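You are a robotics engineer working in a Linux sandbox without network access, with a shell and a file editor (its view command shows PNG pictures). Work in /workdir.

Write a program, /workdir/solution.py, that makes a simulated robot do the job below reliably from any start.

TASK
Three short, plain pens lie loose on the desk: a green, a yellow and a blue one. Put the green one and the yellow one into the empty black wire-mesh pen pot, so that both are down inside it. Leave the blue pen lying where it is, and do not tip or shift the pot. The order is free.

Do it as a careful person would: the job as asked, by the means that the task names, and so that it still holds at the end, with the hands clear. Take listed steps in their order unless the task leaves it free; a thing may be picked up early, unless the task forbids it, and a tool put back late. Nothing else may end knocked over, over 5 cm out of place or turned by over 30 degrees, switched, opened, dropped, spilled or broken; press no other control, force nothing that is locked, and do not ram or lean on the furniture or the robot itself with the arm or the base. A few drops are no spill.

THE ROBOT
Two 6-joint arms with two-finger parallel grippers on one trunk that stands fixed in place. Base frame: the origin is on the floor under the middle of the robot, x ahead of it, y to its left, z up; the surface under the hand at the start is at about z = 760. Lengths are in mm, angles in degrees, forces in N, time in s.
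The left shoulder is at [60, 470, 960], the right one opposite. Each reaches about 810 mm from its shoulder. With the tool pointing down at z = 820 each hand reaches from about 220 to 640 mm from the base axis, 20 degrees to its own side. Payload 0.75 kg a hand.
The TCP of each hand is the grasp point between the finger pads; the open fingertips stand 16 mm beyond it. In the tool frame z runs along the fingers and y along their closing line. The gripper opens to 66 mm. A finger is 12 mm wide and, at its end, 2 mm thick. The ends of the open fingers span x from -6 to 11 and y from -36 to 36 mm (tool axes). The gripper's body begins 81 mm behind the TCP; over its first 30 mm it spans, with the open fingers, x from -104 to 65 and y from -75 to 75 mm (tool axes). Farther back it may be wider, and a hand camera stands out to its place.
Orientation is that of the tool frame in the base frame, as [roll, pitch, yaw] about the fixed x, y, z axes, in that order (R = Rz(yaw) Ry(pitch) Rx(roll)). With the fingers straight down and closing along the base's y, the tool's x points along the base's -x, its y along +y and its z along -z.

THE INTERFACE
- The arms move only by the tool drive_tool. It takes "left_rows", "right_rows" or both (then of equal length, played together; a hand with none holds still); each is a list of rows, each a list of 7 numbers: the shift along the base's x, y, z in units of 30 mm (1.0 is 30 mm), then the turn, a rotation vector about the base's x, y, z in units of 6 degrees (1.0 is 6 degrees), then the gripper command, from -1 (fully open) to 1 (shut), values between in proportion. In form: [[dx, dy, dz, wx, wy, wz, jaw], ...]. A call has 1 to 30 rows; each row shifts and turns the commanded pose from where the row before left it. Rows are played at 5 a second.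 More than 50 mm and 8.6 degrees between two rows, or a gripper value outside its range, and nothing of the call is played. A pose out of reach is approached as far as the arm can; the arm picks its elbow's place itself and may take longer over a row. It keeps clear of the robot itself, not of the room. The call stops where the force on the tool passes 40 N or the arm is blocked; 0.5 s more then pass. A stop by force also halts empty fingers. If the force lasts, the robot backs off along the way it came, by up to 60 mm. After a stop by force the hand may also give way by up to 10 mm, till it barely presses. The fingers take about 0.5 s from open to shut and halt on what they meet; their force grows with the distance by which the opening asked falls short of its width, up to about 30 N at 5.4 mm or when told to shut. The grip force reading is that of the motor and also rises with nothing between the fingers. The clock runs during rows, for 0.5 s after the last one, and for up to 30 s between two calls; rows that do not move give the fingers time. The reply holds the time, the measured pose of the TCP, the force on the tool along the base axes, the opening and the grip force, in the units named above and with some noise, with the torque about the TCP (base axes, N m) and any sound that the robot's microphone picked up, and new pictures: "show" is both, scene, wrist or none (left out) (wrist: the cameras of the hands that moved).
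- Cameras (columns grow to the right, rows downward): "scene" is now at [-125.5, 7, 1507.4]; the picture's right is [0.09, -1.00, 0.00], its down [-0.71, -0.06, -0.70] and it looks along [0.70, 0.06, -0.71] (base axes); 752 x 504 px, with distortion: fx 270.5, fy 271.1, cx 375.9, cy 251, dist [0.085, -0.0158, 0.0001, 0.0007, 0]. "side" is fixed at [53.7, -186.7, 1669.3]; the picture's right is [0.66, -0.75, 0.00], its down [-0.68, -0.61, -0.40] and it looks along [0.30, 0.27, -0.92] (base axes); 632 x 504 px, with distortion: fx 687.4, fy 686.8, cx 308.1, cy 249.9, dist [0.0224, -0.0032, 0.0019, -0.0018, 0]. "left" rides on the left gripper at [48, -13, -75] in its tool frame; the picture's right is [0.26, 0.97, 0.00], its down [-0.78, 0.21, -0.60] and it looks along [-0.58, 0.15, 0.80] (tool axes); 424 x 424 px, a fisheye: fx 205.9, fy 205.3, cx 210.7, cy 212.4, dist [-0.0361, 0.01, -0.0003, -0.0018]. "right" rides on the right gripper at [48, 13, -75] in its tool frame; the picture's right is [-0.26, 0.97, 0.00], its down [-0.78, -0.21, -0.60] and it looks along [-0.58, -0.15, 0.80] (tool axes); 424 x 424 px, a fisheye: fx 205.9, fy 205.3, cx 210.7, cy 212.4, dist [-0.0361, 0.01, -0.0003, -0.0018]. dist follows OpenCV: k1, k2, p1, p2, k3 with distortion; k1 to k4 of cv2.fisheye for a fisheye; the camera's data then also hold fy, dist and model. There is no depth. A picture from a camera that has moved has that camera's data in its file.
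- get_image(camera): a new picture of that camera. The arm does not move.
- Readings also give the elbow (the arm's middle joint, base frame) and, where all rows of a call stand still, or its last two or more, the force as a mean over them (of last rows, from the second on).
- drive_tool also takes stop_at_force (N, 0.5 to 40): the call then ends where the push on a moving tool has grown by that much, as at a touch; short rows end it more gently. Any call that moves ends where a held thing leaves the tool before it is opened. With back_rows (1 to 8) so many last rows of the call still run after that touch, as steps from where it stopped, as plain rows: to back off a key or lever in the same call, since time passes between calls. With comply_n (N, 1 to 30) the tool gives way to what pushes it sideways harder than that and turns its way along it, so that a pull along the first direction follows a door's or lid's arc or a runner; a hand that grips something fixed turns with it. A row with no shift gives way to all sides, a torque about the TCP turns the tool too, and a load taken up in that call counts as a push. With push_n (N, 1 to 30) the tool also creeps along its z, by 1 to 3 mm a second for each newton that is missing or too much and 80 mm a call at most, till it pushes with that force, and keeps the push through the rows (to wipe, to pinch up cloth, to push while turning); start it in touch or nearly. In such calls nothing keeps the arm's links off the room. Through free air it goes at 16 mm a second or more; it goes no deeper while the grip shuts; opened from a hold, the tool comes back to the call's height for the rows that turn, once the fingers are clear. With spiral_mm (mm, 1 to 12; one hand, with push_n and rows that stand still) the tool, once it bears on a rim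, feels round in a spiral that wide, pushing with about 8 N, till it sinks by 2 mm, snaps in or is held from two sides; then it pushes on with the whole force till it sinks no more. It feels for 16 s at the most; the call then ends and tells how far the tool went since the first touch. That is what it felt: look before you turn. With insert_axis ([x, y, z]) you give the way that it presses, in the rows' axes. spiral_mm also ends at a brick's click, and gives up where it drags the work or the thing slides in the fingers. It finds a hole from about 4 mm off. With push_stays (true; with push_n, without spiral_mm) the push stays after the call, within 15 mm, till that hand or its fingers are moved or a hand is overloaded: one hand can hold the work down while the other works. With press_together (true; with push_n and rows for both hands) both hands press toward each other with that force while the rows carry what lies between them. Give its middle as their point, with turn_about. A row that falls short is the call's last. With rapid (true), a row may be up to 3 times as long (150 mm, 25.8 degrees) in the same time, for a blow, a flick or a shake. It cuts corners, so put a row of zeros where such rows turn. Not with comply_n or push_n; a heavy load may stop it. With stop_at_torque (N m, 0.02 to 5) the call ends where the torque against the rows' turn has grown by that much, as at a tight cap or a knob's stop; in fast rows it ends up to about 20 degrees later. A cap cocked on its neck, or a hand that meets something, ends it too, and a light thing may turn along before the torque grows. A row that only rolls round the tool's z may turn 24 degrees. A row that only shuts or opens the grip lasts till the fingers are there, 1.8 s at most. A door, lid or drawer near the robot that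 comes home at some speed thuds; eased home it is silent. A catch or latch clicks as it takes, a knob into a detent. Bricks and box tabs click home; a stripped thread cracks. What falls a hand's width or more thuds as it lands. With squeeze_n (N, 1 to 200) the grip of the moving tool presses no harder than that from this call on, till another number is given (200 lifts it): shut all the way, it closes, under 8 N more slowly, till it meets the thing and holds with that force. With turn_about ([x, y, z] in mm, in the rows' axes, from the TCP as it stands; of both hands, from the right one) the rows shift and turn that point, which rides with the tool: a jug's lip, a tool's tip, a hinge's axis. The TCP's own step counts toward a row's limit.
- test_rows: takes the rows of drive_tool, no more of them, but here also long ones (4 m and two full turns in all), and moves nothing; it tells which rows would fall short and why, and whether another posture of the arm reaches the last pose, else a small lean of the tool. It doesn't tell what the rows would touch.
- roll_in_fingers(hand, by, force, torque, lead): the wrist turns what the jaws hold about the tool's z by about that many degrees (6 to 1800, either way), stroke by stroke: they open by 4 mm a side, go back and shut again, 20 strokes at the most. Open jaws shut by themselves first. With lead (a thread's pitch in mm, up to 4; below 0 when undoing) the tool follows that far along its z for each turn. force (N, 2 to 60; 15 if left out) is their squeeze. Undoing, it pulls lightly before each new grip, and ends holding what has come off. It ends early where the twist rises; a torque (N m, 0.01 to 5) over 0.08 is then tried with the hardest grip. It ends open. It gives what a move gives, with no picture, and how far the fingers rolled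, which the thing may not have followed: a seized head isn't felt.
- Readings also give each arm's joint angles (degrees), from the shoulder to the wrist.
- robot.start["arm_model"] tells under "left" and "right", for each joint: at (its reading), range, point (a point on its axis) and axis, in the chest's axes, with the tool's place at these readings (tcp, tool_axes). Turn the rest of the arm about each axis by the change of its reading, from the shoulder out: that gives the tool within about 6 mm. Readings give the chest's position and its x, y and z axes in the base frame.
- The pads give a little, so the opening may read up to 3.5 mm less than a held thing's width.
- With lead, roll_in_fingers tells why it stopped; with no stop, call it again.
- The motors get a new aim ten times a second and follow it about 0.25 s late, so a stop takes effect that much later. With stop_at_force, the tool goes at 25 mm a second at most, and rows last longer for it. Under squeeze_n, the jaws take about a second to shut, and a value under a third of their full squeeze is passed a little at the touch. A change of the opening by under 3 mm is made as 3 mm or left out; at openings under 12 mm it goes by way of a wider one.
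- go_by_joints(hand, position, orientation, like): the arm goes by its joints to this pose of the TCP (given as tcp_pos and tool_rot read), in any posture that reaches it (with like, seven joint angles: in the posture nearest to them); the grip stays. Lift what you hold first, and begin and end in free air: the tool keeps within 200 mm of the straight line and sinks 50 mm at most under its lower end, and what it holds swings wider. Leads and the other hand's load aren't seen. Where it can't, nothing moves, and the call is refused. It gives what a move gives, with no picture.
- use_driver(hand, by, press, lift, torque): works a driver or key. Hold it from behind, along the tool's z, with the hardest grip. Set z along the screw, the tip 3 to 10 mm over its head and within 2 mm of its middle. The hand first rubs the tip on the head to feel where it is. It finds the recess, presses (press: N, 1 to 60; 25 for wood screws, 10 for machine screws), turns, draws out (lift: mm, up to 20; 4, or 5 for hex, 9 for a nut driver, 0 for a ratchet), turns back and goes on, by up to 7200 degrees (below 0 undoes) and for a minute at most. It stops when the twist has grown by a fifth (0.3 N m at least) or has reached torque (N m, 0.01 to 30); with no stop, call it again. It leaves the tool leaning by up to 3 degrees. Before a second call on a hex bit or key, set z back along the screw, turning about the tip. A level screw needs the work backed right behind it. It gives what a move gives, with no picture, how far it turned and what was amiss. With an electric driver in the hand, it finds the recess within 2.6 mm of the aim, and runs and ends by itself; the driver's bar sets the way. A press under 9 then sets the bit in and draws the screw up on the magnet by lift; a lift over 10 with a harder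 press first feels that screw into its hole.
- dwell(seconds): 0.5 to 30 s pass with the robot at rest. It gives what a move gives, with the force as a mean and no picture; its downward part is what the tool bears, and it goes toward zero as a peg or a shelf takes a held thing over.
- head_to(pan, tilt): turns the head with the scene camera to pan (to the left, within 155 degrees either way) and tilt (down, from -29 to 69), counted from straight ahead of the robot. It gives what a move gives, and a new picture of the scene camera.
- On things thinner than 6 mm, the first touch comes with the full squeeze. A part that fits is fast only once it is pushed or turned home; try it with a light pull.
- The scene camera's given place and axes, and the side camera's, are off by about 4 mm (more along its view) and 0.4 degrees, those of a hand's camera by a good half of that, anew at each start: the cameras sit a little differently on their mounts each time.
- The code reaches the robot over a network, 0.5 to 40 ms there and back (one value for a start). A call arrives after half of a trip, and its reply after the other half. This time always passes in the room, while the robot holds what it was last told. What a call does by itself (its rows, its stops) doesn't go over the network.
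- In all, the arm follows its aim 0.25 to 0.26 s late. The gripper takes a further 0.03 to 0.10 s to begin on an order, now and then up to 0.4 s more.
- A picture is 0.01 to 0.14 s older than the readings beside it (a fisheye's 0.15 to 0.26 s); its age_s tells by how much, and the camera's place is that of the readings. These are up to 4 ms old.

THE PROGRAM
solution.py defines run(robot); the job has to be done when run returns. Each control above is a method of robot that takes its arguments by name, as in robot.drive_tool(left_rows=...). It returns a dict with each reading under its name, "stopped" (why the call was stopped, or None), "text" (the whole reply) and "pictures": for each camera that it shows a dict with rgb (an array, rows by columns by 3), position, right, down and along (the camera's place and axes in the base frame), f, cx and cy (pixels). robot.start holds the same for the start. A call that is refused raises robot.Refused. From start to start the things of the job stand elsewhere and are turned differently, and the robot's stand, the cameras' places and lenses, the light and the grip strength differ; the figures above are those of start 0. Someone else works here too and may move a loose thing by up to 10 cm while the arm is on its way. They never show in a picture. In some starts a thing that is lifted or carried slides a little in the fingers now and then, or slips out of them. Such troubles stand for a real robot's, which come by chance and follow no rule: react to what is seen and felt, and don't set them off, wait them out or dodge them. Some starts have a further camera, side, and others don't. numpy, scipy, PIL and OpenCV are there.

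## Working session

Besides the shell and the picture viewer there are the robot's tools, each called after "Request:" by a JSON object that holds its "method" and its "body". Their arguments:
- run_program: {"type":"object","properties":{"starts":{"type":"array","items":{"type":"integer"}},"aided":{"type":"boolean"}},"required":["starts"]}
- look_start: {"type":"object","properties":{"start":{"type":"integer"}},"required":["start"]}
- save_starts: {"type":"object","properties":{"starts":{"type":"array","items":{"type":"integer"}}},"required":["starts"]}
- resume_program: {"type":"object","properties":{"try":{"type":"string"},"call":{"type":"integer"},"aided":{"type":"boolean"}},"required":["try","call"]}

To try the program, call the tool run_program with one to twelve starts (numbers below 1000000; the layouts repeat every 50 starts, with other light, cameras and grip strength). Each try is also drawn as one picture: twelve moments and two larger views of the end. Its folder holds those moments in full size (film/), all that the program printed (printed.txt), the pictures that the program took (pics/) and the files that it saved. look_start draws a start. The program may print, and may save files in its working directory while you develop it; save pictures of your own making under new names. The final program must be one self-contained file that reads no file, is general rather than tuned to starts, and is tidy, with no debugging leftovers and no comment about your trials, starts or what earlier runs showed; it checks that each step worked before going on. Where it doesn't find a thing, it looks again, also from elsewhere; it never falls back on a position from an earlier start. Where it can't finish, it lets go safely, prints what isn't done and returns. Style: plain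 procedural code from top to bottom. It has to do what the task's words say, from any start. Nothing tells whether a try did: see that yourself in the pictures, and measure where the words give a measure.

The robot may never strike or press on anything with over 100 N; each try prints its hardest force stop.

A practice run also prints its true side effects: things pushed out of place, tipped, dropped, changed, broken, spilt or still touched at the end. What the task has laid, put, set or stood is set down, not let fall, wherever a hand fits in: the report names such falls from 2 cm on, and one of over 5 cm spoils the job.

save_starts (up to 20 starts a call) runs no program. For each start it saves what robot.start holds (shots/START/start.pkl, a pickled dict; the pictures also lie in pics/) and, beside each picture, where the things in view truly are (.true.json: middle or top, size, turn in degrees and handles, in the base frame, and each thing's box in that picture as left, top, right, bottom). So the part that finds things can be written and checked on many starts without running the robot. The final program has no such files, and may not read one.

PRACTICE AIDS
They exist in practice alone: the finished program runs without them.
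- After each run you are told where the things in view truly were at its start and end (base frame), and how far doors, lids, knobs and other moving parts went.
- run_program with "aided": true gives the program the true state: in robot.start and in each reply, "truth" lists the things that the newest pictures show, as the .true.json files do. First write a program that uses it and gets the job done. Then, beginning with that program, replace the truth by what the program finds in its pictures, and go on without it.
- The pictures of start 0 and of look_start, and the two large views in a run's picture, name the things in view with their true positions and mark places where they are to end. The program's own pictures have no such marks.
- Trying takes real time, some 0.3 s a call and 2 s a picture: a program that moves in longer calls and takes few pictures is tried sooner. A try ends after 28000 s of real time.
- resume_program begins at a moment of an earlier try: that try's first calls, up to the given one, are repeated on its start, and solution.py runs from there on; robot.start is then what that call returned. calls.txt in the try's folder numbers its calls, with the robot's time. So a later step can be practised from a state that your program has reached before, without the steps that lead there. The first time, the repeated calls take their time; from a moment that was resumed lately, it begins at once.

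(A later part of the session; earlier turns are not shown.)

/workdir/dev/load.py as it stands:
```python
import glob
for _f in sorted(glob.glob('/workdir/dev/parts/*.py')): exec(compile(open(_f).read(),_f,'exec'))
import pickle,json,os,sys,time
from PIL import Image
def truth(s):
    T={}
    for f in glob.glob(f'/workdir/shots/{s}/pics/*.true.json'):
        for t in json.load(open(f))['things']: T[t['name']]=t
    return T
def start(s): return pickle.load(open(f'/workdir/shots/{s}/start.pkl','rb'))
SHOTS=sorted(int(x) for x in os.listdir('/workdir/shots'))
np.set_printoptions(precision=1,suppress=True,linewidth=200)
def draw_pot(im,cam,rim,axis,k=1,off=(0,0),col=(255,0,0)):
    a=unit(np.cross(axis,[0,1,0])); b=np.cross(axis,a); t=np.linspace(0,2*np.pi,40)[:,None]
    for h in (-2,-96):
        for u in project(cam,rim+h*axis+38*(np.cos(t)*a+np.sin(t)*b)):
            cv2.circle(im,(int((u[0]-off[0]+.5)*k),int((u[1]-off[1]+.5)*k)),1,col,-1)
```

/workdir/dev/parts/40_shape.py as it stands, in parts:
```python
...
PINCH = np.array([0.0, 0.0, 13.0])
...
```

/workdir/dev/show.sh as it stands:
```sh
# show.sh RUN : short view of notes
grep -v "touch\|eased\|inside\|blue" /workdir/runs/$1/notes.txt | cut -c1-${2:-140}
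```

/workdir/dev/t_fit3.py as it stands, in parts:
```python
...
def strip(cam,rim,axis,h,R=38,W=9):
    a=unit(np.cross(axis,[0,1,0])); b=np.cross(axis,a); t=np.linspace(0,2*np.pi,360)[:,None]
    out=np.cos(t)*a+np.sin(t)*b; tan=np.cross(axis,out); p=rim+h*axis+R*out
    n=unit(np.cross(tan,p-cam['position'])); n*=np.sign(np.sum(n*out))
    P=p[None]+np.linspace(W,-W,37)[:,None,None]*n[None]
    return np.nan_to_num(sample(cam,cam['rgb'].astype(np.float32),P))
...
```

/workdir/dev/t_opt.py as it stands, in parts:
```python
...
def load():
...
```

Request:
{"method": "run_program", "body": {"starts": [4,2,10,11,12,13], "aided": true}}

```text
start 4: the program ran to its end; ended at 194 s after 108 calls; force stops 0; side effects: none; picture: runs/022_start4/film.png
truly, at the start (base frame, mm): green mini pen middle [400.0, -120.0, 763.0], turned -70.0 degrees; pen pot middle [453.0, -34.0, 809.0], turned -92.0 degrees; yellow mini pen middle [400.0, 120.0, 763.0], turned -110.0 degrees; blue mini pen middle [400.0, 220.0, 763.0], turned -110.0 degrees; floral pocket mirror middle [541.0, -145.0, 765.0], turned -130.0 degrees; cream note card middle [540.0, 190.0, 761.0], turned -90.0 degrees; order pad middle [585.0, 40.0, 764.0], turned -86.0 degrees; lemon print bag clip lever middle [577.0, -268.0, 781.0], turned to -0.0 degrees (shut 0.0, open 20.0); paste brush middle [323.0, 400.0, 765.0], turned -90.0 degrees; paper flower middle [590.0, 285.0, 760.0], turned -80.0 degrees; green note card middle [640.0, 190.0, 761.0], turned -90.0 degrees; long marker cap middle [571.0, -368.0, 775.0], turned 83.0 degrees; mint sticky note pad middle [654.0, -217.0, 774.0], turned -85.0 degrees; ink pad lid middle [534.0, 380.0, 775.0], turned to -0.0 degrees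 (shut 0.0, open 178.0); floral click pen middle [616.0, -306.0, 774.0], turned 85.0 degrees; ink pad middle [534.0, 380.0, 767.0], turned -90.0 degrees
truly, at the end (base frame, mm): green mini pen middle [451.0, -33.0, 784.0], turned 123.0 degrees; pen pot middle [453.0, -34.0, 809.0], turned -92.0 degrees; yellow mini pen middle [446.0, -41.0, 787.0], turned 69.0 degrees; paste brush middle [323.0, 400.0, 765.0], turned -90.0 degrees; blue mini pen middle [400.0, 220.0, 763.0], turned -110.0 degrees; ink pad lid middle [534.0, 380.0, 775.0], turned to -0.0 degrees (shut 0.0, open 178.0); ink pad middle [534.0, 380.0, 767.0], turned -90.0 degrees; lemon print bag clip lever middle [577.0, -268.0, 781.0], turned to -0.0 degrees (shut 0.0, open 20.0); grey floral bag clip lever middle [570.0, -232.0, 781.0], turned to -0.0 degrees (shut 0.0, open 20.0); lilac crystal pen middle [605.0, -352.0, 774.0], turned 85.0 degrees; cream note card middle [540.0, 190.0, 761.0], turned -90.0 degrees; rubber stamp middle [550.0, 490.0, 799.0], turned -90.0 degrees; floral pocket mirror middle [541.0, -145.0, 765.0], turned -130.0 degrees; teal highlighter middle [629.0, -320.0, 776.0], turned 82.0 degrees; white pencil middle [625.0, -363.0, 774.0], turned 83.0 degrees; floral click pen middle [616.0, -306.0, 774.0], turned 85.0 degrees
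truly, parts that move: lemon print bag clip lever turns from 0 (shut) to 20 (open) degrees: -0 at the start, -0 to -0 on the way, -0 at the end; ink pad lid turns from 0 (shut) to 178 (open) degrees: -0 at the start, -0 to -0 on the way, -0 at the end; correction tape supply reel turns from 0 (shut) to 360 (open) degrees: -0 at the start, -0 to -0 on the way, -0 at the end; blue pocket notebook cover turns from 0 (shut) to 175 (open) degrees: -0 at the start, -0 to -0 on the way, -0 at the end; grey floral bag clip lever turns from 0 (shut) to 20 (open) degrees: -0 at the start, -0 to -0 on the way, -0 at the end; rainbow pocket notebook cover turns from 0 (shut) to 175 (open) degrees: -0 at the start, -0 to -0 on the way, -0 at the end
Done: the green and the yellow pen are in the pot.

start 2: the program ran to its end; ended at 423 s after 232 calls; force stops 2, the hardest at 40 N; side effects: none; picture: runs/022_start2/film.png
truly, at the start (base frame, mm): green mini pen middle [450.0, -120.0, 763.0], turned -70.0 degrees; pen pot middle [387.0, 57.0, 809.0], turned 92.0 degrees; yellow mini pen middle [450.0, 120.0, 763.0], turned -110.0 degrees; blue mini pen middle [450.0, 220.0, 763.0], turned -110.0 degrees; paste brush middle [373.0, 400.0, 765.0], turned -90.0 degrees; floral pocket mirror middle [591.0, -145.0, 765.0], turned -130.0 degrees; cream note card middle [590.0, 190.0, 761.0], turned -90.0 degrees; lemon print bag clip lever middle [627.0, -268.0, 781.0], turned to -0.0 degrees (shut 0.0, open 20.0); lemon print bag clip middle [630.0, -267.0, 775.0], turned -69.0 degrees; order pad middle [635.0, 40.0, 764.0], turned -86.0 degrees; ink pad lid middle [584.0, 380.0, 775.0], turned to -0.0 degrees (shut 0.0, open 178.0); ink pad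 middle [584.0, 380.0, 767.0], turned -90.0 degrees; paper flower middle [640.0, 285.0, 760.0], turned -80.0 degrees; pink flower magnet middle [688.0, -202.0, 783.0], turned -90.0 degrees
truly, at the end (base frame, mm): green mini pen middle [390.0, 55.0, 784.0], turned 150.0 degrees; pen pot middle [389.0, 57.0, 809.0], turned 92.0 degrees; yellow mini pen middle [382.0, 51.0, 786.0], turned -174.0 degrees; paste brush middle [373.0, 400.0, 765.0], turned -90.0 degrees; blue mini pen middle [450.0, 220.0, 763.0], turned -110.0 degrees; ink pad lid middle [584.0, 380.0, 775.0], turned to -0.0 degrees (shut 0.0, open 178.0); ink pad middle [584.0, 380.0, 767.0], turned -90.0 degrees; long marker cap middle [621.0, -368.0, 775.0], turned 83.0 degrees; lemon print bag clip lever middle [627.0, -268.0, 781.0], turned to -0.0 degrees (shut 0.0, open 20.0); grey floral bag clip lever middle [620.0, -232.0, 781.0], turned to -0.0 degrees (shut 0.0, open 20.0); cream note card middle [590.0, 190.0, 761.0], turned -90.0 degrees; rubber stamp middle [600.0, 490.0, 799.0], turned -90.0 degrees; paper flower middle [640.0, 285.0, 760.0], turned -80.0 degrees; floral pocket mirror middle [591.0, -145.0, 765.0], turned -130.0 degrees; lilac crystal pen middle [655.0, -352.0, 774.0], turned 85.0 degrees; white pencil middle [675.0, -363.0, 774.0], turned 83.0 degrees
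truly, parts that move: lemon print bag clip lever turns from 0 (shut) to 20 (open) degrees: -0 at the start, -0 to -0 on the way, -0 at the end; ink pad lid turns from 0 (shut) to 178 (open) degrees: -0 at the start, -0 to -0 on the way, -0 at the end; correction tape supply reel turns from 0 (shut) to 360 (open) degrees: -0 at the start, -0 to -0 on the way, -0 at the end; grey floral bag clip lever turns from 0 (shut) to 20 (open) degrees: -0 at the start, -0 to -0 on the way, -0 at the end; top left drawer cabinet drawer slides from 0 (shut) to 315 (open) mm: 0 at the start, 0 to 0 on the way, 0 at the end
Looking again: the right arm stopped: stopped in row 1 (right hand): the force on the tool passed its limit at 40 N (the readings are from after the stop); the commanded pose is now the measured one.
Looking again: the right hand stays 6 mm from its place.
Looking again: the fingers have missed the yellow pen.
Looking again: the fingers have missed the yellow pen.
Looking again: the left arm stopped: stopped in row 1 (left hand): the force on the tool passed its limit at 40 N (the readings are from after the stop); the commanded pose is now the measured one.
Done: the green and the yellow pen are in the pot.

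start 10: the program ran to its end; ended at 588 s after 307 calls; force stops 0; side effects: none; picture: runs/022_start10/film.png
truly, at the start (base frame, mm): green mini pen middle [400.0, -120.0, 763.0], turned -70.0 degrees; pen pot middle [409.0, 4.0, 809.0], turned -162.0 degrees; yellow mini pen middle [400.0, 120.0, 763.0], turned -110.0 degrees; floral pocket mirror middle [541.0, -145.0, 765.0], turned -130.0 degrees; blue mini pen middle [400.0, 220.0, 763.0], turned -110.0 degrees; grey floral bag clip lever middle [570.0, -232.0, 781.0], turned to -0.0 degrees (shut 0.0, open 20.0); lemon print bag clip lever middle [577.0, -268.0, 781.0], turned to -0.0 degrees (shut 0.0, open 20.0); lemon print bag clip middle [580.0, -267.0, 775.0], turned -69.0 degrees; yellow flower magnet middle [636.0, -226.0, 783.0], turned -90.0 degrees; long marker cap middle [571.0, -368.0, 775.0], turned 83.0 degrees; order pad middle [585.0, 40.0, 764.0], turned -86.0 degrees; paste brush middle [323.0, 400.0, 765.0], turned -90.0 degrees; floral click pen middle [616.0, -306.0, 774.0], turned 85.0 degrees; cream note card middle [540.0, 190.0, 761.0], turned -90.0 degrees; mint sticky note pad middle [654.0, -217.0, 774.0], turned -85.0 degrees; teal highlighter middle [629.0, -320.0, 776.0], turned 82.0 degrees
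truly, at the end (base frame, mm): green mini pen middle [408.0, 5.0, 784.0], turned 141.0 degrees; pen pot middle [409.0, 4.0, 809.0], turned -162.0 degrees; yellow mini pen middle [400.0, 120.0, 763.0], turned -110.0 degrees; paste brush middle [323.0, 400.0, 765.0], turned -90.0 degrees; blue mini pen middle [400.0, 220.0, 763.0], turned -110.0 degrees; ink pad lid middle [534.0, 380.0, 775.0], turned to -0.0 degrees (shut 0.0, open 178.0); ink pad middle [534.0, 380.0, 767.0], turned -90.0 degrees; long marker cap middle [571.0, -368.0, 775.0], turned 83.0 degrees; lemon print bag clip lever middle [577.0, -268.0, 781.0], turned to -0.0 degrees (shut 0.0, open 20.0); grey floral bag clip lever middle [570.0, -232.0, 781.0], turned to -0.0 degrees (shut 0.0, open 20.0); rubber stamp middle [550.0, 490.0, 799.0], turned -90.0 degrees; lemon print bag clip middle [580.0, -267.0, 775.0], turned -69.0 degrees; cream note card middle [540.0, 190.0, 761.0], turned -90.0 degrees; paper flower middle [590.0, 285.0, 760.0], turned -80.0 degrees; lilac crystal pen middle [605.0, -352.0, 774.0], turned 85.0 degrees; floral pocket mirror middle [541.0, -145.0, 765.0], turned -130.0 degrees
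truly, parts that move: grey floral bag clip lever turns from 0 (shut) to 20 (open) degrees: -0 at the start, -0 to -0 on the way, -0 at the end; lemon print bag clip lever turns from 0 (shut) to 20 (open) degrees: -0 at the start, -0 to -0 on the way, -0 at the end; ink pad lid turns from 0 (shut) to 178 (open) degrees: -0 at the start, -0 to -0 on the way, -0 at the end
Looking again: the left hand stays 47 mm from its place.
Looking again: the left hand stays 38 mm from its place.
Looking again: the left hand stays 38 mm from its place.
Looking again: the left hand stays 38 mm from its place.
Looking again: the left hand stays 42 mm from its place.
Looking again: the left hand stays 36 mm from its place.
Looking again: the left hand stays 46 mm from its place.
Looking again: the left hand stays 42 mm from its place.
Looking again: there is no room to take the yellow pen.
Looking again: the left hand stays 40 mm from its place.
Looking again: the left hand stays 42 mm from its place.
Not done: the yellow pen isn't seen in the pot.

start 11: the program ran to its end; ended at 199 s after 115 calls; force stops 0; side effects: none; picture: runs/022_start11/film.png
truly, at the start (base frame, mm): green mini pen middle [400.0, -120.0, 763.0], turned -70.0 degrees; pen pot middle [366.0, 30.0, 809.0], turned -165.0 degrees; yellow mini pen middle [400.0, 120.0, 763.0], turned -110.0 degrees; blue mini pen middle [400.0, 220.0, 763.0], turned -110.0 degrees; floral pocket mirror middle [541.0, -145.0, 765.0], turned -130.0 degrees; cream note card middle [540.0, 190.0, 761.0], turned -90.0 degrees; grey floral bag clip lever middle [570.0, -232.0, 781.0], turned to -0.0 degrees (shut 0.0, open 20.0); order pad middle [585.0, 40.0, 764.0], turned -86.0 degrees; lemon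 print bag clip lever middle [577.0, -268.0, 781.0], turned to -0.0 degrees (shut 0.0, open 20.0); paste brush middle [323.0, 400.0, 765.0], turned -90.0 degrees; lemon print bag clip middle [580.0, -267.0, 775.0], turned -69.0 degrees; pink flower magnet middle [638.0, -202.0, 783.0], turned -90.0 degrees; paper flower middle [590.0, 285.0, 760.0], turned -80.0 degrees; yellow flower magnet middle [636.0, -226.0, 783.0], turned -90.0 degrees; ink pad lid middle [534.0, 380.0, 775.0], turned to -0.0 degrees (shut 0.0, open 178.0); green note card middle [640.0, 190.0, 761.0], turned -90.0 degrees
truly, at the end (base frame, mm): green mini pen middle [366.0, 30.0, 783.0], turned 163.0 degrees; pen pot middle [366.0, 30.0, 809.0], turned -165.0 degrees; yellow mini pen middle [360.0, 27.0, 786.0], turned 164.0 degrees; paste brush middle [323.0, 400.0, 765.0], turned -90.0 degrees; blue mini pen middle [400.0, 220.0, 763.0], turned -110.0 degrees; ink pad lid middle [534.0, 380.0, 775.0], turned to -0.0 degrees (shut 0.0, open 178.0); ink pad middle [534.0, 380.0, 767.0], turned -90.0 degrees; long marker cap middle [571.0, -368.0, 775.0], turned 83.0 degrees; lemon print bag clip lever middle [577.0, -268.0, 781.0], turned to -0.0 degrees (shut 0.0, open 20.0); grey floral bag clip lever middle [570.0, -232.0, 781.0], turned to -0.0 degrees (shut 0.0, open 20.0); lemon print bag clip middle [580.0, -267.0, 775.0], turned -69.0 degrees; rubber stamp middle [550.0, 490.0, 799.0], turned -90.0 degrees; cream note card middle [540.0, 190.0, 761.0], turned -90.0 degrees; lilac crystal pen middle [605.0, -352.0, 774.0], turned 85.0 degrees; paper flower middle [590.0, 285.0, 760.0], turned -80.0 degrees; white pencil middle [625.0, -363.0, 774.0], turned 83.0 degrees
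truly, parts that move: grey floral bag clip lever turns from 0 (shut) to 20 (open) degrees: -0 at the start, -0 to -0 on the way, -0 at the end; lemon print bag clip lever turns from 0 (shut) to 20 (open) degrees: -0 at the start, -0 to -0 on the way, -0 at the end; ink pad lid turns from 0 (shut) to 178 (open) degrees: -0 at the start, -0 to -0 on the way, -0 at the end; top left drawer cabinet drawer slides from 0 (shut) to 315 (open) mm: 0 at the start, 0 to 0 on the way, 0 at the end
Done: the green and the yellow pen are in the pot.

start 12: the program ran to its end; ended at 208 s after 112 calls; force stops 1, the hardest at 40 N; side effects: none; picture: runs/022_start12/film.png
truly, at the start (base frame, mm): green mini pen middle [450.0, -120.0, 763.0], turned -70.0 degrees; pen pot middle [432.0, -14.0, 809.0], turned -5.0 degrees; yellow mini pen middle [450.0, 120.0, 763.0], turned -110.0 degrees; blue mini pen middle [450.0, 220.0, 763.0], turned -110.0 degrees; floral pocket mirror middle [591.0, -145.0, 765.0], turned -130.0 degrees; cream note card middle [590.0, 190.0, 761.0], turned -90.0 degrees; paste brush middle [373.0, 400.0, 765.0], turned -90.0 degrees; grey floral bag clip lever middle [620.0, -232.0, 781.0], turned to -0.0 degrees (shut 0.0, open 20.0); grey floral bag clip middle [622.0, -230.0, 775.0], turned -55.0 degrees; lemon print bag clip lever middle [627.0, -268.0, 781.0], turned to -0.0 degrees (shut 0.0, open 20.0); order pad middle [635.0, 40.0, 764.0], turned -86.0 degrees; lemon print bag clip middle [630.0, -267.0, 775.0], turned -69.0 degrees; ink pad lid middle [584.0, 380.0, 775.0], turned to -0.0 degrees (shut 0.0, open 178.0); paper flower middle [640.0, 285.0, 760.0], turned -80.0 degrees
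truly, at the end (base frame, mm): green mini pen middle [433.0, -15.0, 783.0], turned 154.0 degrees; pen pot middle [433.0, -15.0, 809.0], turned -5.0 degrees; yellow mini pen middle [426.0, -20.0, 786.0], turned 28.0 degrees; paste brush middle [373.0, 400.0, 765.0], turned -90.0 degrees; blue mini pen middle [450.0, 220.0, 763.0], turned -110.0 degrees; ink pad lid middle [584.0, 380.0, 775.0], turned to -0.0 degrees (shut 0.0, open 178.0); ink pad middle [584.0, 380.0, 767.0], turned -90.0 degrees; long marker cap middle [621.0, -368.0, 775.0], turned 83.0 degrees; lemon print bag clip lever middle [627.0, -268.0, 781.0], turned to -0.0 degrees (shut 0.0, open 20.0); grey floral bag clip lever middle [620.0, -232.0, 781.0], turned to -0.0 degrees (shut 0.0, open 20.0); lemon print bag clip middle [630.0, -267.0, 775.0], turned -69.0 degrees; cream note card middle [590.0, 190.0, 761.0], turned -90.0 degrees; grey floral bag clip middle [622.0, -230.0, 775.0], turned -55.0 degrees; rubber stamp middle [600.0, 490.0, 799.0], turned -90.0 degrees; paper flower middle [640.0, 285.0, 760.0], turned -80.0 degrees; floral pocket mirror middle [591.0, -145.0, 765.0], turned -130.0 degrees
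truly, parts that move: grey floral bag clip lever turns from 0 (shut) to 20 (open) degrees: -0 at the start, -0 to -0 on the way, -0 at the end; lemon print bag clip lever turns from 0 (shut) to 20 (open) degrees: -0 at the start, -0 to -0 on the way, -0 at the end; ink pad lid turns from 0 (shut) to 178 (open) degrees: -0 at the start, -0 to -0 on the way, -0 at the end; top left drawer cabinet drawer slides from 0 (shut) to 315 (open) mm: 0 at the start, 0 to 0 on the way, 0 at the end
Looking again: the right arm stopped: stopped in row 1 (right hand): the force on the tool passed its limit at 40 N (the readings are from after the stop); the commanded pose is now the measured one.
Done: the green and the yellow pen are in the pot.

start 13: the program ran to its end; ended at 198 s after 114 calls; force stops 0; side effects: none; picture: runs/022_start13/film.png
truly, at the start (base frame, mm): green mini pen middle [400.0, -170.0, 763.0], turned -70.0 degrees; pen pot middle [320.0, -90.0, 809.0], turned 48.0 degrees; yellow mini pen middle [400.0, 70.0, 763.0], turned -110.0 degrees; blue mini pen middle [400.0, 170.0, 763.0], turned -110.0 degrees; floral pocket mirror middle [541.0, -195.0, 765.0], turned -130.0 degrees; cream note card middle [540.0, 140.0, 761.0], turned -90.0 degrees; grey floral bag clip lever middle [570.0, -282.0, 781.0], turned to -0.0 degrees (shut 0.0, open 20.0); grey floral bag clip middle [572.0, -280.0, 775.0], turned -55.0 degrees; order pad middle [585.0, -10.0, 764.0], turned -86.0 degrees; paste brush middle [323.0, 350.0, 765.0], turned -90.0 degrees; lemon print bag clip lever middle [577.0, -318.0, 781.0], turned to -0.0 degrees (shut 0.0, open 20.0); lemon print bag clip middle [580.0, -317.0, 775.0], turned -69.0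 degrees; pink flower magnet middle [638.0, -252.0, 783.0], turned -90.0 degrees; yellow flower magnet middle [636.0, -276.0, 783.0], turned -90.0 degrees
truly, at the end (base frame, mm): green mini pen middle [321.0, -91.0, 784.0], turned 138.0 degrees; pen pot middle [320.0, -90.0, 809.0], turned 48.0 degrees; yellow mini pen middle [333.0, -111.0, 803.0], turned 18.0 degrees; paste brush middle [323.0, 350.0, 765.0], turned -90.0 degrees; blue mini pen middle [400.0, 170.0, 763.0], turned -110.0 degrees; ink pad lid middle [534.0, 330.0, 775.0], turned to -0.0 degrees (shut 0.0, open 178.0); ink pad middle [534.0, 330.0, 767.0], turned -90.0 degrees; grey floral bag clip lever middle [570.0, -282.0, 781.0], turned to -0.0 degrees (shut 0.0, open 20.0); lemon print bag clip lever middle [577.0, -318.0, 781.0], turned to -0.0 degrees (shut 0.0, open 20.0); grey floral bag clip middle [572.0, -280.0, 775.0], turned -55.0 degrees; lemon print bag clip middle [580.0, -317.0, 775.0], turned -69.0 degrees; long marker cap middle [571.0, -418.0, 775.0], turned 83.0 degrees; rubber stamp middle [550.0, 440.0, 799.0], turned -90.0 degrees; floral pocket mirror middle [541.0, -195.0, 765.0], turned -130.0 degrees; lilac crystal pen middle [605.0, -402.0, 774.0], turned 85.0 degrees; teal highlighter middle [629.0, -370.0, 776.0], turned 82.0 degrees
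truly, parts that move: grey floral bag clip lever turns from 0 (shut) to 20 (open) degrees: -0 at the start, -0 to -0 on the way, -0 at the end; lemon print bag clip lever turns from 0 (shut) to 20 (open) degrees: -0 at the start, -0 to -0 on the way, -0 at the end; ink pad lid turns from 0 (shut) to 178 (open) degrees: -0 at the start, -0 to -0 on the way, -0 at the end; top left drawer cabinet drawer slides from 0 (shut) to 315 (open) mm: 0 at the start, 0 to 0 on the way, 0 at the end
Done: the green and the yellow pen are in the pot.
```

```bash
cd /workdir && python3 dev/summ.py 022 | cut -c1-330; echo; sh dev/show.sh 022_start10 130 | awk '/ROUND 1$/,/ROUND 2$/'; echo; for s in 2 12; do echo == $s; grep -v "inside\|blue" runs/022_start$s/notes.txt | cut -c1-110 | grep -B7 TROUBLE | grep -v STOPPED; done
```

```text
022_start2 pot(387,57) d2.0 gIN yIN blue d0 | T:right arm stopped: r1 force on tool passed its l rel25/8 T:right hand stays 6 mm from its place rel25/9 w0.0 T:fingers have missed yellow pen w0.0 T:fingers have missed yellow pen T:left arm stopped: r1 force on tool passed its li w5.2 rel20/7
022_start4 pot(453,-34) d0.0 gIN yIN blue d0 | w5.0 rel20/6 w5.0 rel35/13
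022_start10 pot(409,4) d0.0 gIN y--OUT-- blue d0 | w5.4 rel20/9 T:left hand stays 47 mm from its place T:left hand stays 38 mm from its place T:left hand stays 38 mm from its place T:left hand stays 38 mm from its place T:left hand stays 42 mm from its place T:left hand stays 36 mm from its place T:left hand stays 46 mm from its
022_start11 pot(366,30) d0.0 gIN yIN blue d0 | w5.4 rel20/8 w5.4 rel20/8
022_start12 pot(432,-14) d1.4 gIN yIN blue d0 | T:right arm stopped: r1 force on tool passed its l rel20/7 w5.3 rel25/9
022_start13 pot(320,-90) d0.0 gIN yIN blue d0 | w5.0 rel20/10 w5.5 rel25/4

ROUND 1
   pot [409.2 -13.3 867.6] [-2.6  3.4] 0.78
   pot [410.7  -4.  863.9] [-1.   0.8] 0.66
   pen yellow 0.52 ([356.8 125.3 763.5] 77.5 -18.12)
option yellow left inset=9.0 tilt=38.0 yaw=0.0 roll=0.0 cost=0.01 gap=58.41 20.0 7.92 8.0
option yellow right inset=9.0 tilt=38.0 yaw=30.0 roll=15.0 cost=21.95 gap=17.27 25.0 9.18 9.29
   pot [382.6 -13.  856.8] [2.1 1.6] 0.76
   pen yellow 0.45 ([340.5 119.4 763.5] 76.0 -20.56)
again inset=9.0 tilt=38.0 yaw=0.0 roll=0.0 cost=0.74 gap=56.51 colour=yellow
pick 120.0 [-2.2  0.  -0.5]
   pot [383.1  -9.3 846.6] [1.2 1.3] 0.71
   pen yellow 0.51 ([336.4 123.1 763.5] 73.0 -20.66)
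pick 60.0 [-0.5  3.  -0.7]
   pot [384.2 -10.7 832.9] [-0.6  0.6] 0.52
   pen yellow 0.55 ([334.5 125.5 763.5] 69.0 -19.52)
pick 20.0 [-20.8  13.5  32.9]
   pen yellow 0.55 ([335.1 125.6 763.5] 69.0 -19.67)
TROUBLE the left hand stays 47 mm from its place
ROUND 2

== 2
   touch [ 412.4 -132.2  768. ] (-4.3 -6.4 6.4)
   touch [ 412.1 -131.5  764. ] (-6.3 -7.4 6.4)
   touch [ 412.8 -130.1  762.6] (-8.2 -10.1 9.7)
   touch [ 413.8 -128.8  762.6] (-11.6 -13.3 14.3)
   touch [ 414.8 -127.7  762.5] (-16.4 -16.7 21.4)
   eased [ 414.9 -127.5  762.6] (-9.7 -5.8 12.6)
TROUBLE the right arm stopped: stopped in row 1 (right hand): the force on the tool passed its limit at 40 N (
--
   offset [ 10.4  17.1 -22.5] 9.18
   pot [383.1  60.2 865.8] [ 0.5 -0. ] 0.78
put 55.0 [383.6  60.2 865.8]
   tip 0.39 48.0
   offset [ 10.4  17.1 -22.5] 9.18
   pot [383.9  60.3 863.7] [-0.3  0.4] 0.8
put 22.0 [383.7  60.5 863.6]
TROUBLE the right hand stays 6 mm from its place
--
   touch [414.7 134.2 768.8] (-7.7 6.9 7.1)
   touch [414.  133.1 766.1] (-6.7 6.8 5.9)
   touch [413.5 132.3 762.9] (-7.9 8.8 9.1)
   touch [414.3 131.7 762.7] (-8.6 7.9 11.1)
   touch [415.5 130.7 762.4] (-7.7 9.7 13.2)
   eased [415.6 130.7 762.7] (-3.4 7.0 5.3)
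shut [-0.8 -5.5  0.5] 9.0 0.0 (-2.4 3.8 5.5)
TROUBLE the fingers have missed the yellow pen
--
   touch [410.4 123.4 771.1] (-6.9 7.7 7.2)
   touch [409.1 122.3 766.9] (-8.1 9.4 6.8)
   touch [408.8 121.  764.1] (-6.9 6.9 7.3)
   touch [409.1 119.4 763.1] (-4.4 5.8 6.4)
   touch [409.6 119.1 763. ] (-8.0 10.0 10.9)
   eased [409.8 118.8 763.2] (-2.3 4.5 1.8)
shut [ 1.3 -3.6  2.2] 9.0 0.0 (-4.0 2.8 5.0)
TROUBLE the fingers have missed the yellow pen
--
   touch [405.7 117.5 769.4] (-8.1 7.2 7.1)
   touch [405.5 116.7 765.1] (-7.6 8.1 8.7)
   touch [404.8 115.  762.8] (-8.0 8.1 7.4)
   touch [406.5 113.9 762.3] (-9.8 10.1 11.7)
   touch [407.7 112.8 762. ] (-9.8 11.2 13.7)
   eased [408.1 112.7 762.3] (-4.9 5.8 5.6)
TROUBLE the left arm stopped: stopped in row 1 (left hand): the force on the tool passed its limit at 40 N (th
== 12
   touch [ 433.6 -143.9  770. ] (-4.9 -8.4 8.1)
   touch [ 433.5 -143.8  767. ] (-6.3 -8.0 7.4)
   touch [ 434.3 -143.   765.4] (-7.1 -8.8 9.5)
   touch [ 435.  -141.5  765.7] (-13.5 -13.2 16.0)
   touch [ 435.2 -141.2  765.7] (-18.7 -16.6 22.6)
   eased [ 435.1 -141.4  765.4] (-11.5 -11.2 11.5)
TROUBLE the right arm stopped: stopped in row 1 (right hand): the force on the tool passed its limit at 40 N (
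```

```bash
cd /workdir && cat > dev/t_calls.py <<'E'
# t_calls.py RUN NOTE k before after : calls around the k-th note of that kind
exec(open('/workdir/dev/load.py').read())
run,kind,k,b,a=sys.argv[1],sys.argv[2],*map(int,sys.argv[3:6])
L=pickle.load(open(f'/workdir/runs/{run}/log.pkl','rb'))
j=[i for i,(n,kk,r) in enumerate(L) if n=='note' and str(kk[0]).strip()==kind][k]
idx=[i for i,x in enumerate(L) if x[0]=='drive_tool']
for i in [i for i in idx if i<j][-b:]+[i for i in idx if i>j][:a]:
    n,kk,r=L[i]; h='left' if 'left_rows' in kk else 'right'; rows=np.array(kk[h+'_rows'])
    R=Rotation.from_euler('xyz',r[h+'_tool_rot'],degrees=True)
    T={t['name']:t for t in r.get('truth') or []}
    print(i,h[0],len(rows),'cmd',rows[:,:3].sum(0)*30,'pinch',r[h+'_tcp_pos']+R.apply(PINCH),'F',np.array(r[h+'_wrist_force']),'w',r[h+'_grip_width'],'q',np.round(r[h+'_joint angles']).astype(int)[[0,1,3,4,5,6]],*[(n[:5],t['centre'],t['foot_top_z'][0]) for n,t in T.items() if len(sys.argv)>6 and n in(sys.argv[6]+' mini pen','pen pot')])
    t=r['text'].split('\n')[0]
    if 'short' in r['text'] or r['stopped']: print('     ',t[:330])
E
python3 dev/t_calls.py 022_start10 TROUBLE 0 5 0; echo; python3 dev/t_calls.py 022_start2 TROUBLE 0 2 1 green; echo;  python3 dev/t_calls.py 022_start2 TROUBLE 4 2 1 yellow;  echo; python3 dev/t_calls.py 022_start2 TROUBLE 1 5 1 green; echo; python3 dev/t_calls.py 022_start12 down 0 3 2 green
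```

```text
132 l 4 cmd [ 24.  -14.7 -39.3] pinch [319.9 139.6 816.4] F [-5.8  9.6  5.5] w 21.9 q [  62   16  132 -100   21  -43]
      time: 129.8
136 l 4 cmd [ 21.9 -14.6 -41.4] pinch [320.1 139.3 816.4] F [-8.2  8.2  5.8] w 21.9 q [  62   16  132 -100   21  -43]
      time: 130.7
137 l 4 cmd [ 21.7 -14.3 -41.4] pinch [320.6 138.9 814.6] F [-7.2  9.3  6.2] w 21.9 q [  62   16  132 -100   21  -42]
      time: 131.4
138 l 4 cmd [ 21.2 -14.  -39.6] pinch [320.7 138.7 814.7] F [-6.7  8.2  5.5] w 21.9 q [  62   16  132 -100   21  -42]
      time: 132.1
139 l 4 cmd [ 21.1 -13.8 -39.7] pinch [320.9 138.5 814.8] F [-6.   8.8  5.5] w 21.9 q [  62   16  132 -100   21  -42]
      time: 132.8

67 r 1 cmd [0.  0.  5.9] pinch [ 414.9 -127.5  762.6] F [-9.7 -5.8 12.6] w 22.4 q [ 52  32 115 -99  18 -51] ('green', [450.0, -120.0, 763.0], 760.0) ('pen p', [387.0, 57.0, 809.0], 760.0)
69 r 4 cmd [0. 0. 0.] pinch [ 417.  -128.4  763.4] F [1.8 2.3 0.9] w 8.4 q [ 52  32 115 -99  18 -51] ('green', [450.0, -118.0, 763.0], 759.0) ('pen p', [387.0, 57.0, 809.0], 760.0)
      time: 73.0
72 r 4 cmd [0. 0. 0.] pinch [ 416.4 -129.5  762.5] F [ 0.5 -0.7  0. ] w 5.2 q [ 52  32 115 -98  18 -53] ('green', [450.0, -119.0, 763.0], 759.0) ('pen p', [387.0, 57.0, 809.0], 760.0)

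322 l 1 cmd [0.  0.  5.2] pinch [408.1 112.7 762.3] F [-4.9  5.8  5.6] w 22.0 q [ 39  33 114 102  16  66] ('pen p', [387.0, 57.0, 809.0], 760.0) ('yello', [440.0, 101.0, 763.0], 759.0)
324 l 4 cmd [0. 0. 0.] pinch [409.4 110.  767.3] F [ 2.6 -0.6  1.3] w 0.0 q [ 39  32 114 102  16  66] ('pen p', [387.0, 57.0, 809.0], 760.0) ('yello', [437.0, 93.0, 763.0], 759.0)
      time: 313.3
327 l 4 cmd [0. 0. 0.] pinch [408.5 110.2 766.8] F [ 0.4 -0.7  0.4] w 0.0 q [ 39  32 114 102  16  67] ('pen p', [387.0, 57.0, 809.0], 760.0) ('yello', [437.0, 93.0, 763.0], 759.0)

106 r 5 cmd [  3.3  -4.2 -37.1] pinch [393.5  77.2 889.4] F [1.4 4.1 5. ] w 5.2 q [58 44 57  3 52 -2] ('green', [390.0, 65.0, 858.0], 820.0) ('pen p', [387.0, 57.0, 809.0], 760.0)
110 r 11 cmd [ -1.    0.4 -48.2] pinch [394.9  76.4 843.3] F [1.9 3.6 5.3] w 5.2 q [58 47 60  2 46 -2] ('green', [391.0, 63.0, 812.0], 774.0) ('pen p', [387.0, 57.0, 809.0], 760.0)
111 r 3 cmd [0.1 3.9 1.8] pinch [393.3  77.2 839.5] F [-12.  -19.4   1.6] w 5.2 q [58 47 60  2 46 -2] ('green', [389.0, 64.0, 808.0], 770.0) ('pen p', [387.0, 57.0, 809.0], 760.0)
112 r 3 cmd [ 2.5  0.6 11. ] pinch [395.2  78.9 844.7] F [-3.5 -8.2  1.4] w 5.2 q [58 47 59  3 47 -2] ('green', [391.0, 66.0, 813.0], 775.0) ('pen p', [387.0, 57.0, 809.0], 760.0)
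113 r 3 cmd [-2.3 -1.6  1. ] pinch [393.4  75.9 835.1] F [10.6 17.6 -1.3] w 5.2 q [58 47 61  2 46 -2] ('green', [389.0, 63.0, 804.0], 766.0) ('pen p', [387.0, 57.0, 809.0], 760.0)
115 r 4 cmd [0. 0. 0.] pinch [393.2  75.8 835.1] F [10.7 15.6 -2.3] w 5.2 q [58 47 61  2 46 -2] ('green', [389.0, 63.0, 804.0], 766.0) ('pen p', [387.0, 57.0, 809.0], 760.0)

100 r 5 cmd [  2.5  -3.4 -34.5] pinch [441.3  -8.8 882.7] F [2.6 2.7 7.2] w 5.3 q [49 40 64  5 58 -3] ('green', [432.0, -12.0, 854.0], 816.0) ('pen p', [432.0, -14.0, 809.0], 760.0)
104 r 11 cmd [ -0.1   0.8 -50. ] pinch [441.4  -9.6 831.4] F [3.  3.9 5.4] w 5.3 q [49 43 68  5 50 -4] ('green', [432.0, -13.0, 802.0], 764.0) ('pen p', [432.0, -14.0, 809.0], 760.0)
105 r 3 cmd [1.9 3.8 4.4] pinch [442.8  -8.5 832.6] F [-14.5 -18.    0.4] w 5.3 q [49 43 68  5 50 -4] ('green', [433.0, -12.0, 803.0], 765.0) ('pen p', [432.0, -14.0, 809.0], 760.0)
108 r 4 cmd [0. 0. 0.] pinch [442.8  -8.4 832.9] F [-12.7 -16.5   1.4] w 13.1 q [49 43 67  5 51 -4] ('green', [432.0, -14.0, 783.0], 761.0) ('pen p', [432.0, -14.0, 809.0], 760.0)
109 r 6 cmd [ 1.7  2.  46.7] pinch [443.1  -8.  851.2] F [ 0.7 -0.4 -8.6] w 13.1 q [49 42 64  4 55 -3] ('green', [432.0, -14.0, 783.0], 761.0) ('pen p', [432.0, -14.0, 809.0], 760.0)
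```

```bash
cd /workdir; wc dev/parts/*; cat dev/parts/10_const.py dev/parts/50_move.py dev/parts/55_look.py
```

```text
   32   214  1216 dev/parts/10_const.py
   92   508  3811 dev/parts/20_cam.py
   85   608  4388 dev/parts/25_pen.py
   72   507  3850 dev/parts/30_pot.py
   88   580  4388 dev/parts/40_shape.py
   99   538  4399 dev/parts/50_move.py
   92   520  4532 dev/parts/55_look.py
  104   790  5687 dev/parts/60_plan.py
  204  1021  8833 dev/parts/70_task.py
  868  5286 41104 total
"""Put the green and the yellow pen into the wire-mesh pen pot.

The fingers fit only a little way into the pot. So each pen is taken by one end
with the hand at a slant, turned to hang down, lowered until its free end is
just over the pot's floor, and let go there. The head camera tells roughly where
things are; the cameras on the hands confirm them and guide every close move.

Lengths are in mm, angles in degrees, places in the base frame unless noted.
"""
import itertools

import cv2
import numpy as np
from scipy.spatial.transform import Rotation

WANTED = ("green", "yellow")
ROUNDS = 12   # how often a pen may be gone for, in all

UP = np.array([0.0, 0.0, 1.0])
DESK_Z = 760.0
DESK_AREA = ((210.0, 640.0), (-440.0, 440.0))   # the x and y range that is searched
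PEN_LENGTH, PEN_RADIUS = 80.0, 3.5
POT_HEIGHT, POT_RADIUS, MESH_RADIUS = 98.0, 40.0, 39.0
PEN_Z, RIM_Z = DESK_Z + PEN_RADIUS, DESK_Z + POT_HEIGHT

CARRY_Z = RIM_Z + 100.0   # the pinch's height at which a hanging pen clears the pot
PICK_OPENING, RELEASE_OPENING = 22.0, 13.0
RIM_GAP = 9.0   # kept between the fingers and the middle of the rim


class Trouble(Exception):
    """A step didn't work; the message says what was seen or felt."""


# ---------------------------------------------------------------- moving

FRICTION = np.array([0.12, 0.8, 0.3, 0.2, 0.15, 0.0])   # how far each joint trails its command


def tool_pose(arm):
    """The pinch and the tool's rotation."""
    reading, hand = arm["reading"], arm["hand"]
    rotation = Rotation.from_euler("xyz", reading[hand + "_tool_rot"], degrees=True)
    return reading[hand + "_tcp_pos"] + rotation.apply(PINCH), arm["lean"] * rotation


def opening_of(arm):
    return arm["reading"][arm["hand"] + "_grip_width"]


def holds_pen(arm):
    return 3.8 < opening_of(arm) < 2 * PEN_RADIUS + 1.5


def play(robot, arm, rows):
    for first in range(0, len(rows), 30):
        part = [[float(v) for v in row] + [arm["jaw"]] for row in rows[first:first + 30]]
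        try:
            arm["reading"] = robot.drive_tool(**{arm["hand"] + "_rows": part})
        except robot.Refused as refusal:
            raise Trouble(f"a move of the {arm['hand']} arm was refused: {refusal}")
        if arm["reading"]["stopped"]:
            arm["lead"] = np.zeros(6)
            raise Trouble(f"the {arm['hand']} arm stopped: {arm['reading']['stopped']}")


def move(robot, arm, pinch, rotation=None, step=25.0):
    """Take the pinch along a straight line, with each joint's command leading by its friction."""
    here, now = tool_pose(arm)
    first = joints_for(arm, here, arm["lean"].inv() * now)
    last = joints_for(arm, pinch, arm["lean"].inv() * (now if rotation is None else rotation))
    turns = [pose_for(arm, first + t * (last - first))[1] for t in np.linspace(0.0, 1.0, 13)]
    sweep = 12 * max(np.degrees((b * a.inv()).magnitude()) for a, b in zip(turns, turns[1:]))
    count = int(max(np.linalg.norm(pinch - here) / step, sweep / 5.0)) + 1
    joints, rows = first, []
    command = pose_for(arm, first + FRICTION * arm["lead"])
    for t in np.arange(1, count + 1) / count:
        aim = joints_for(arm, here + t * (pinch - here), pose_for(arm, first + t * (last - first))[1])
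        arm["lead"] = np.clip(arm["lead"] + (aim - joints) / 0.06, -1.0, 1.0)
        point, turn = pose_for(arm, aim + FRICTION * arm["lead"])
        shift = point - turn.apply(PINCH) - command[0] + command[1].apply(PINCH)
        rows.append([*shift / 30.0, *(turn * command[1].inv()).as_rotvec(degrees=True) / 6.0])
        joints, command = aim, (point, turn)
    play(robot, arm, rows + [np.zeros(6)] * 2)


def settle(robot, arm, pinch, rotation, step=25.0, within=1.5):
    """Move, then correct until the readings are close to the aim."""
    for _ in range(4):
        move(robot, arm, pinch, rotation, step)
        miss = np.linalg.norm(tool_pose(arm)[0] - pinch)
        if miss < within:
            return
    if miss > within + 4.0:
        raise Trouble(f"the {arm['hand']} hand stays {miss:.0f} mm from its place")


def set_jaws(robot, arm, opening):
    arm["jaw"] = 1.0 - opening / 33.0
    play(robot, arm, np.zeros((4, 6)))


def touch_desk(robot, arm):
    """Sink along the line of sight until the fingertips rest on something, then ease off."""
    way, short = sight_line(arm, tool_pose(arm)[1]), []
    while tool_pose(arm)[0][2] > DESK_Z - 15.0 and len(short) < 25:
        before = tool_pose(arm)[0]
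        move(robot, arm, before - 3.0 * way)
        short.append(3.0 - before[2] + tool_pose(arm)[0][2])
        note('   touch', tool_pose(arm)[0], arm['reading'][arm['hand'] + '_wrist_force'])
        if sum(short[-2:]) > 4.7:
            play(robot, arm, [[0.0, 0.0, sum(short[-2:]) / 30.0, 0.0, 0.0, 0.0]])
            note('   eased', tool_pose(arm)[0], arm['reading'][arm['hand'] + '_wrist_force'])
            return
    raise Trouble(f"the {arm['hand']} hand doesn't feel the desk")


def rise(robot, arm):
    """Straight up till the hand and its pen are higher than the pot; slowly at first."""
    for height, step in ((min(tool_pose(arm)[0][2] + 30.0, CARRY_Z), 10.0), (CARRY_Z, 25.0)):
        pinch = tool_pose(arm)[0]
        if pinch[2] < height - 10.0:
            move(robot, arm, np.r_[pinch[:2], height], step=step)


def park(robot, arm):
    """Out of the other hand's way and out of the head camera's view of the pot."""
    place = np.array([330.0, arm["side"] * 330.0, CARRY_Z + 30.0])
    if np.linalg.norm(tool_pose(arm)[0] - place) > 30.0:
        rise(robot, arm)
        move(robot, arm, place, tool_rotation(arm["side"] * 150.0, 0.0))


# ---------------------------------------------------------------- the hand's camera

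def turn_view(cam, turn, pivot):
    cam["position"] = pivot + turn.apply(cam["position"] - pivot)
    for axis in ("right", "down", "along"):
        cam[axis] = turn.apply(cam[axis])


def look(robot, arm):
    """A picture of the hand's camera, with its place corrected and the fingers marked."""
    cam = dict(robot.get_image(camera=arm["hand"])["pictures"][arm["hand"]])
    pinch, rotation = tool_pose(arm)
    turn_view(cam, arm["lean"], pinch)
    cam["position"] = cam["position"] + rotation.apply(arm["mount"])
    fingers = finger_points(opening_of(arm) + 3.0)
    outline = project(cam, pinch + rotation.apply(fingers[fingers[:, 2] > -55.0] + 1.5 * UP))
    mask = np.zeros(cam["rgb"].shape[:2], np.uint8)
    outline = np.vstack([outline, len(mask) * np.array([[-0.5, 1.0], [1.5, 1.0]])])
    cam["fingers"] = cv2.fillConvexPoly(mask, cv2.convexHull(outline.astype(np.int32)), 1) > 0
    return cam


def look_at(robot, arm, spot):
    """A picture of a spot on the desk from high above and a little aside; None if out of reach."""
    heading = heading_of(arm["shoulder"] - spot)
    for tilt in (22.0, 32.0, 42.0):
        rotation = tool_rotation(heading, -tilt)
        camera = np.r_[spot[:2], DESK_Z] + 280.0 * (UP + np.tan(np.radians(tilt - 2.0)) * level(heading))
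        pinch = camera - rotation.apply(arm["camera"])
        if strain(arm, pinch, rotation) < np.inf:
            rise(robot, arm)
            move(robot, arm, pinch, rotation)
            return look(robot, arm)
    return None


def finger_scores(cam, pinch, rotation, opening, mounts, gap):
    """How well the dark fingertips fit a picture, with the camera shifted by each of mounts."""
    shade, votes = shade_of(cam, gap), []
    for mirror in (1.0, -1.0):
        corners = pinch + rotation.apply((FINGER_OUTLINE + [0.0, opening / 2, 0.0]) * [1.0, mirror, 1.0])
        sights = unit(corners - cam["position"])
        for a, b, outward in zip(corners, corners[1:], sights - sights.mean(axis=0)):
            points = np.linspace(a, b, 10)[1:-1] - rotation.apply(mounts)[:, None]
            votes.append(np.tanh(edge_contrast(cam, shade, points, b - a, outward, gap) / 0.4))
    return np.nan_to_num(np.hstack(votes)).mean(axis=1)


def find_mount(robot, arm):
    """Measure where the camera sits on the hand, from the fingertips seen against the wall."""
    move(robot, arm, np.array([420.0, arm["side"] * 450.0, 1150.0]), tool_rotation(-arm["side"] * 150.0, -75.0))
    views = []
    for opening in (66.0, 40.0):
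        set_jaws(robot, arm, opening)
        views.append((look(robot, arm), *tool_pose(arm), opening_of(arm)))
    mount, score = climb(lambda tries, gap: np.mean([finger_scores(*view, tries, gap) for view in views], axis=0),
                         np.zeros((1, 3)), [3.0] * 3, [0.4, 0.4, 0.8], (5.0, 2.5, 1.2))
    note('mount', arm['hand'], mount, score)
    if score > 0.45 and np.linalg.norm(mount) < 14.0:
        arm["mount"] = mount
    set_jaws(robot, arm, PICK_OPENING)


def see_pot(arm, cam, area, least=0.45):
    """The rim's centre, or None. The pot stands upright, so its axis corrects the arm's lean."""
    rim, axis, score = search_pot(cam, area, arm["doubt"])
    note('   pot', rim, np.degrees(axis[:2]), score)
    if score < least:
        return None
    turn, pinch = Rotation.align_vectors([UP], [axis])[0], tool_pose(arm)[0]
    arm["lean"], arm["doubt"] = turn * arm["lean"], max(0.6 * arm["doubt"], 1.5)
    turn_view(cam, turn, pinch)
    return pinch + turn.apply(rim - pinch)


def see_tip(arm, cam):
    """Where the held pen's free end is in the tool frame. The pen can swing only between the fingers."""
    grasp = arm["grasp"]
    pinch, rotation = tool_pose(arm)
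    slants = np.arange(10.0, 110.0)
    arc = (PEN_LENGTH - grasp["inset"] - 4.0) * level(slants)[:, [1, 2, 0]]
    band = arc[:, None] + np.linspace(-6.0, 6.0, 13)[:, None] * [0.0, 1.0, 0.0]
    tint = sample(cam, tint_of(cam, grasp["colour"]), pinch + rotation.apply(band.reshape(-1, 3)).reshape(band.shape))
    tint = np.nan_to_num(tint).max(axis=1)
    strength = np.median(tint[:15])
    gone = np.convolve(tint < 0.5 * strength, np.ones(4), "valid") == 4
    note('   tip', strength, slants[gone.argmax()])
    if not holds_pen(arm) or strength < 0.08 or not gone.any():
        raise Trouble(f"the {grasp['colour']} pen isn't seen in the fingers")
    return (PEN_LENGTH - grasp["inset"]) * unit(arc[gone.argmax()])
```

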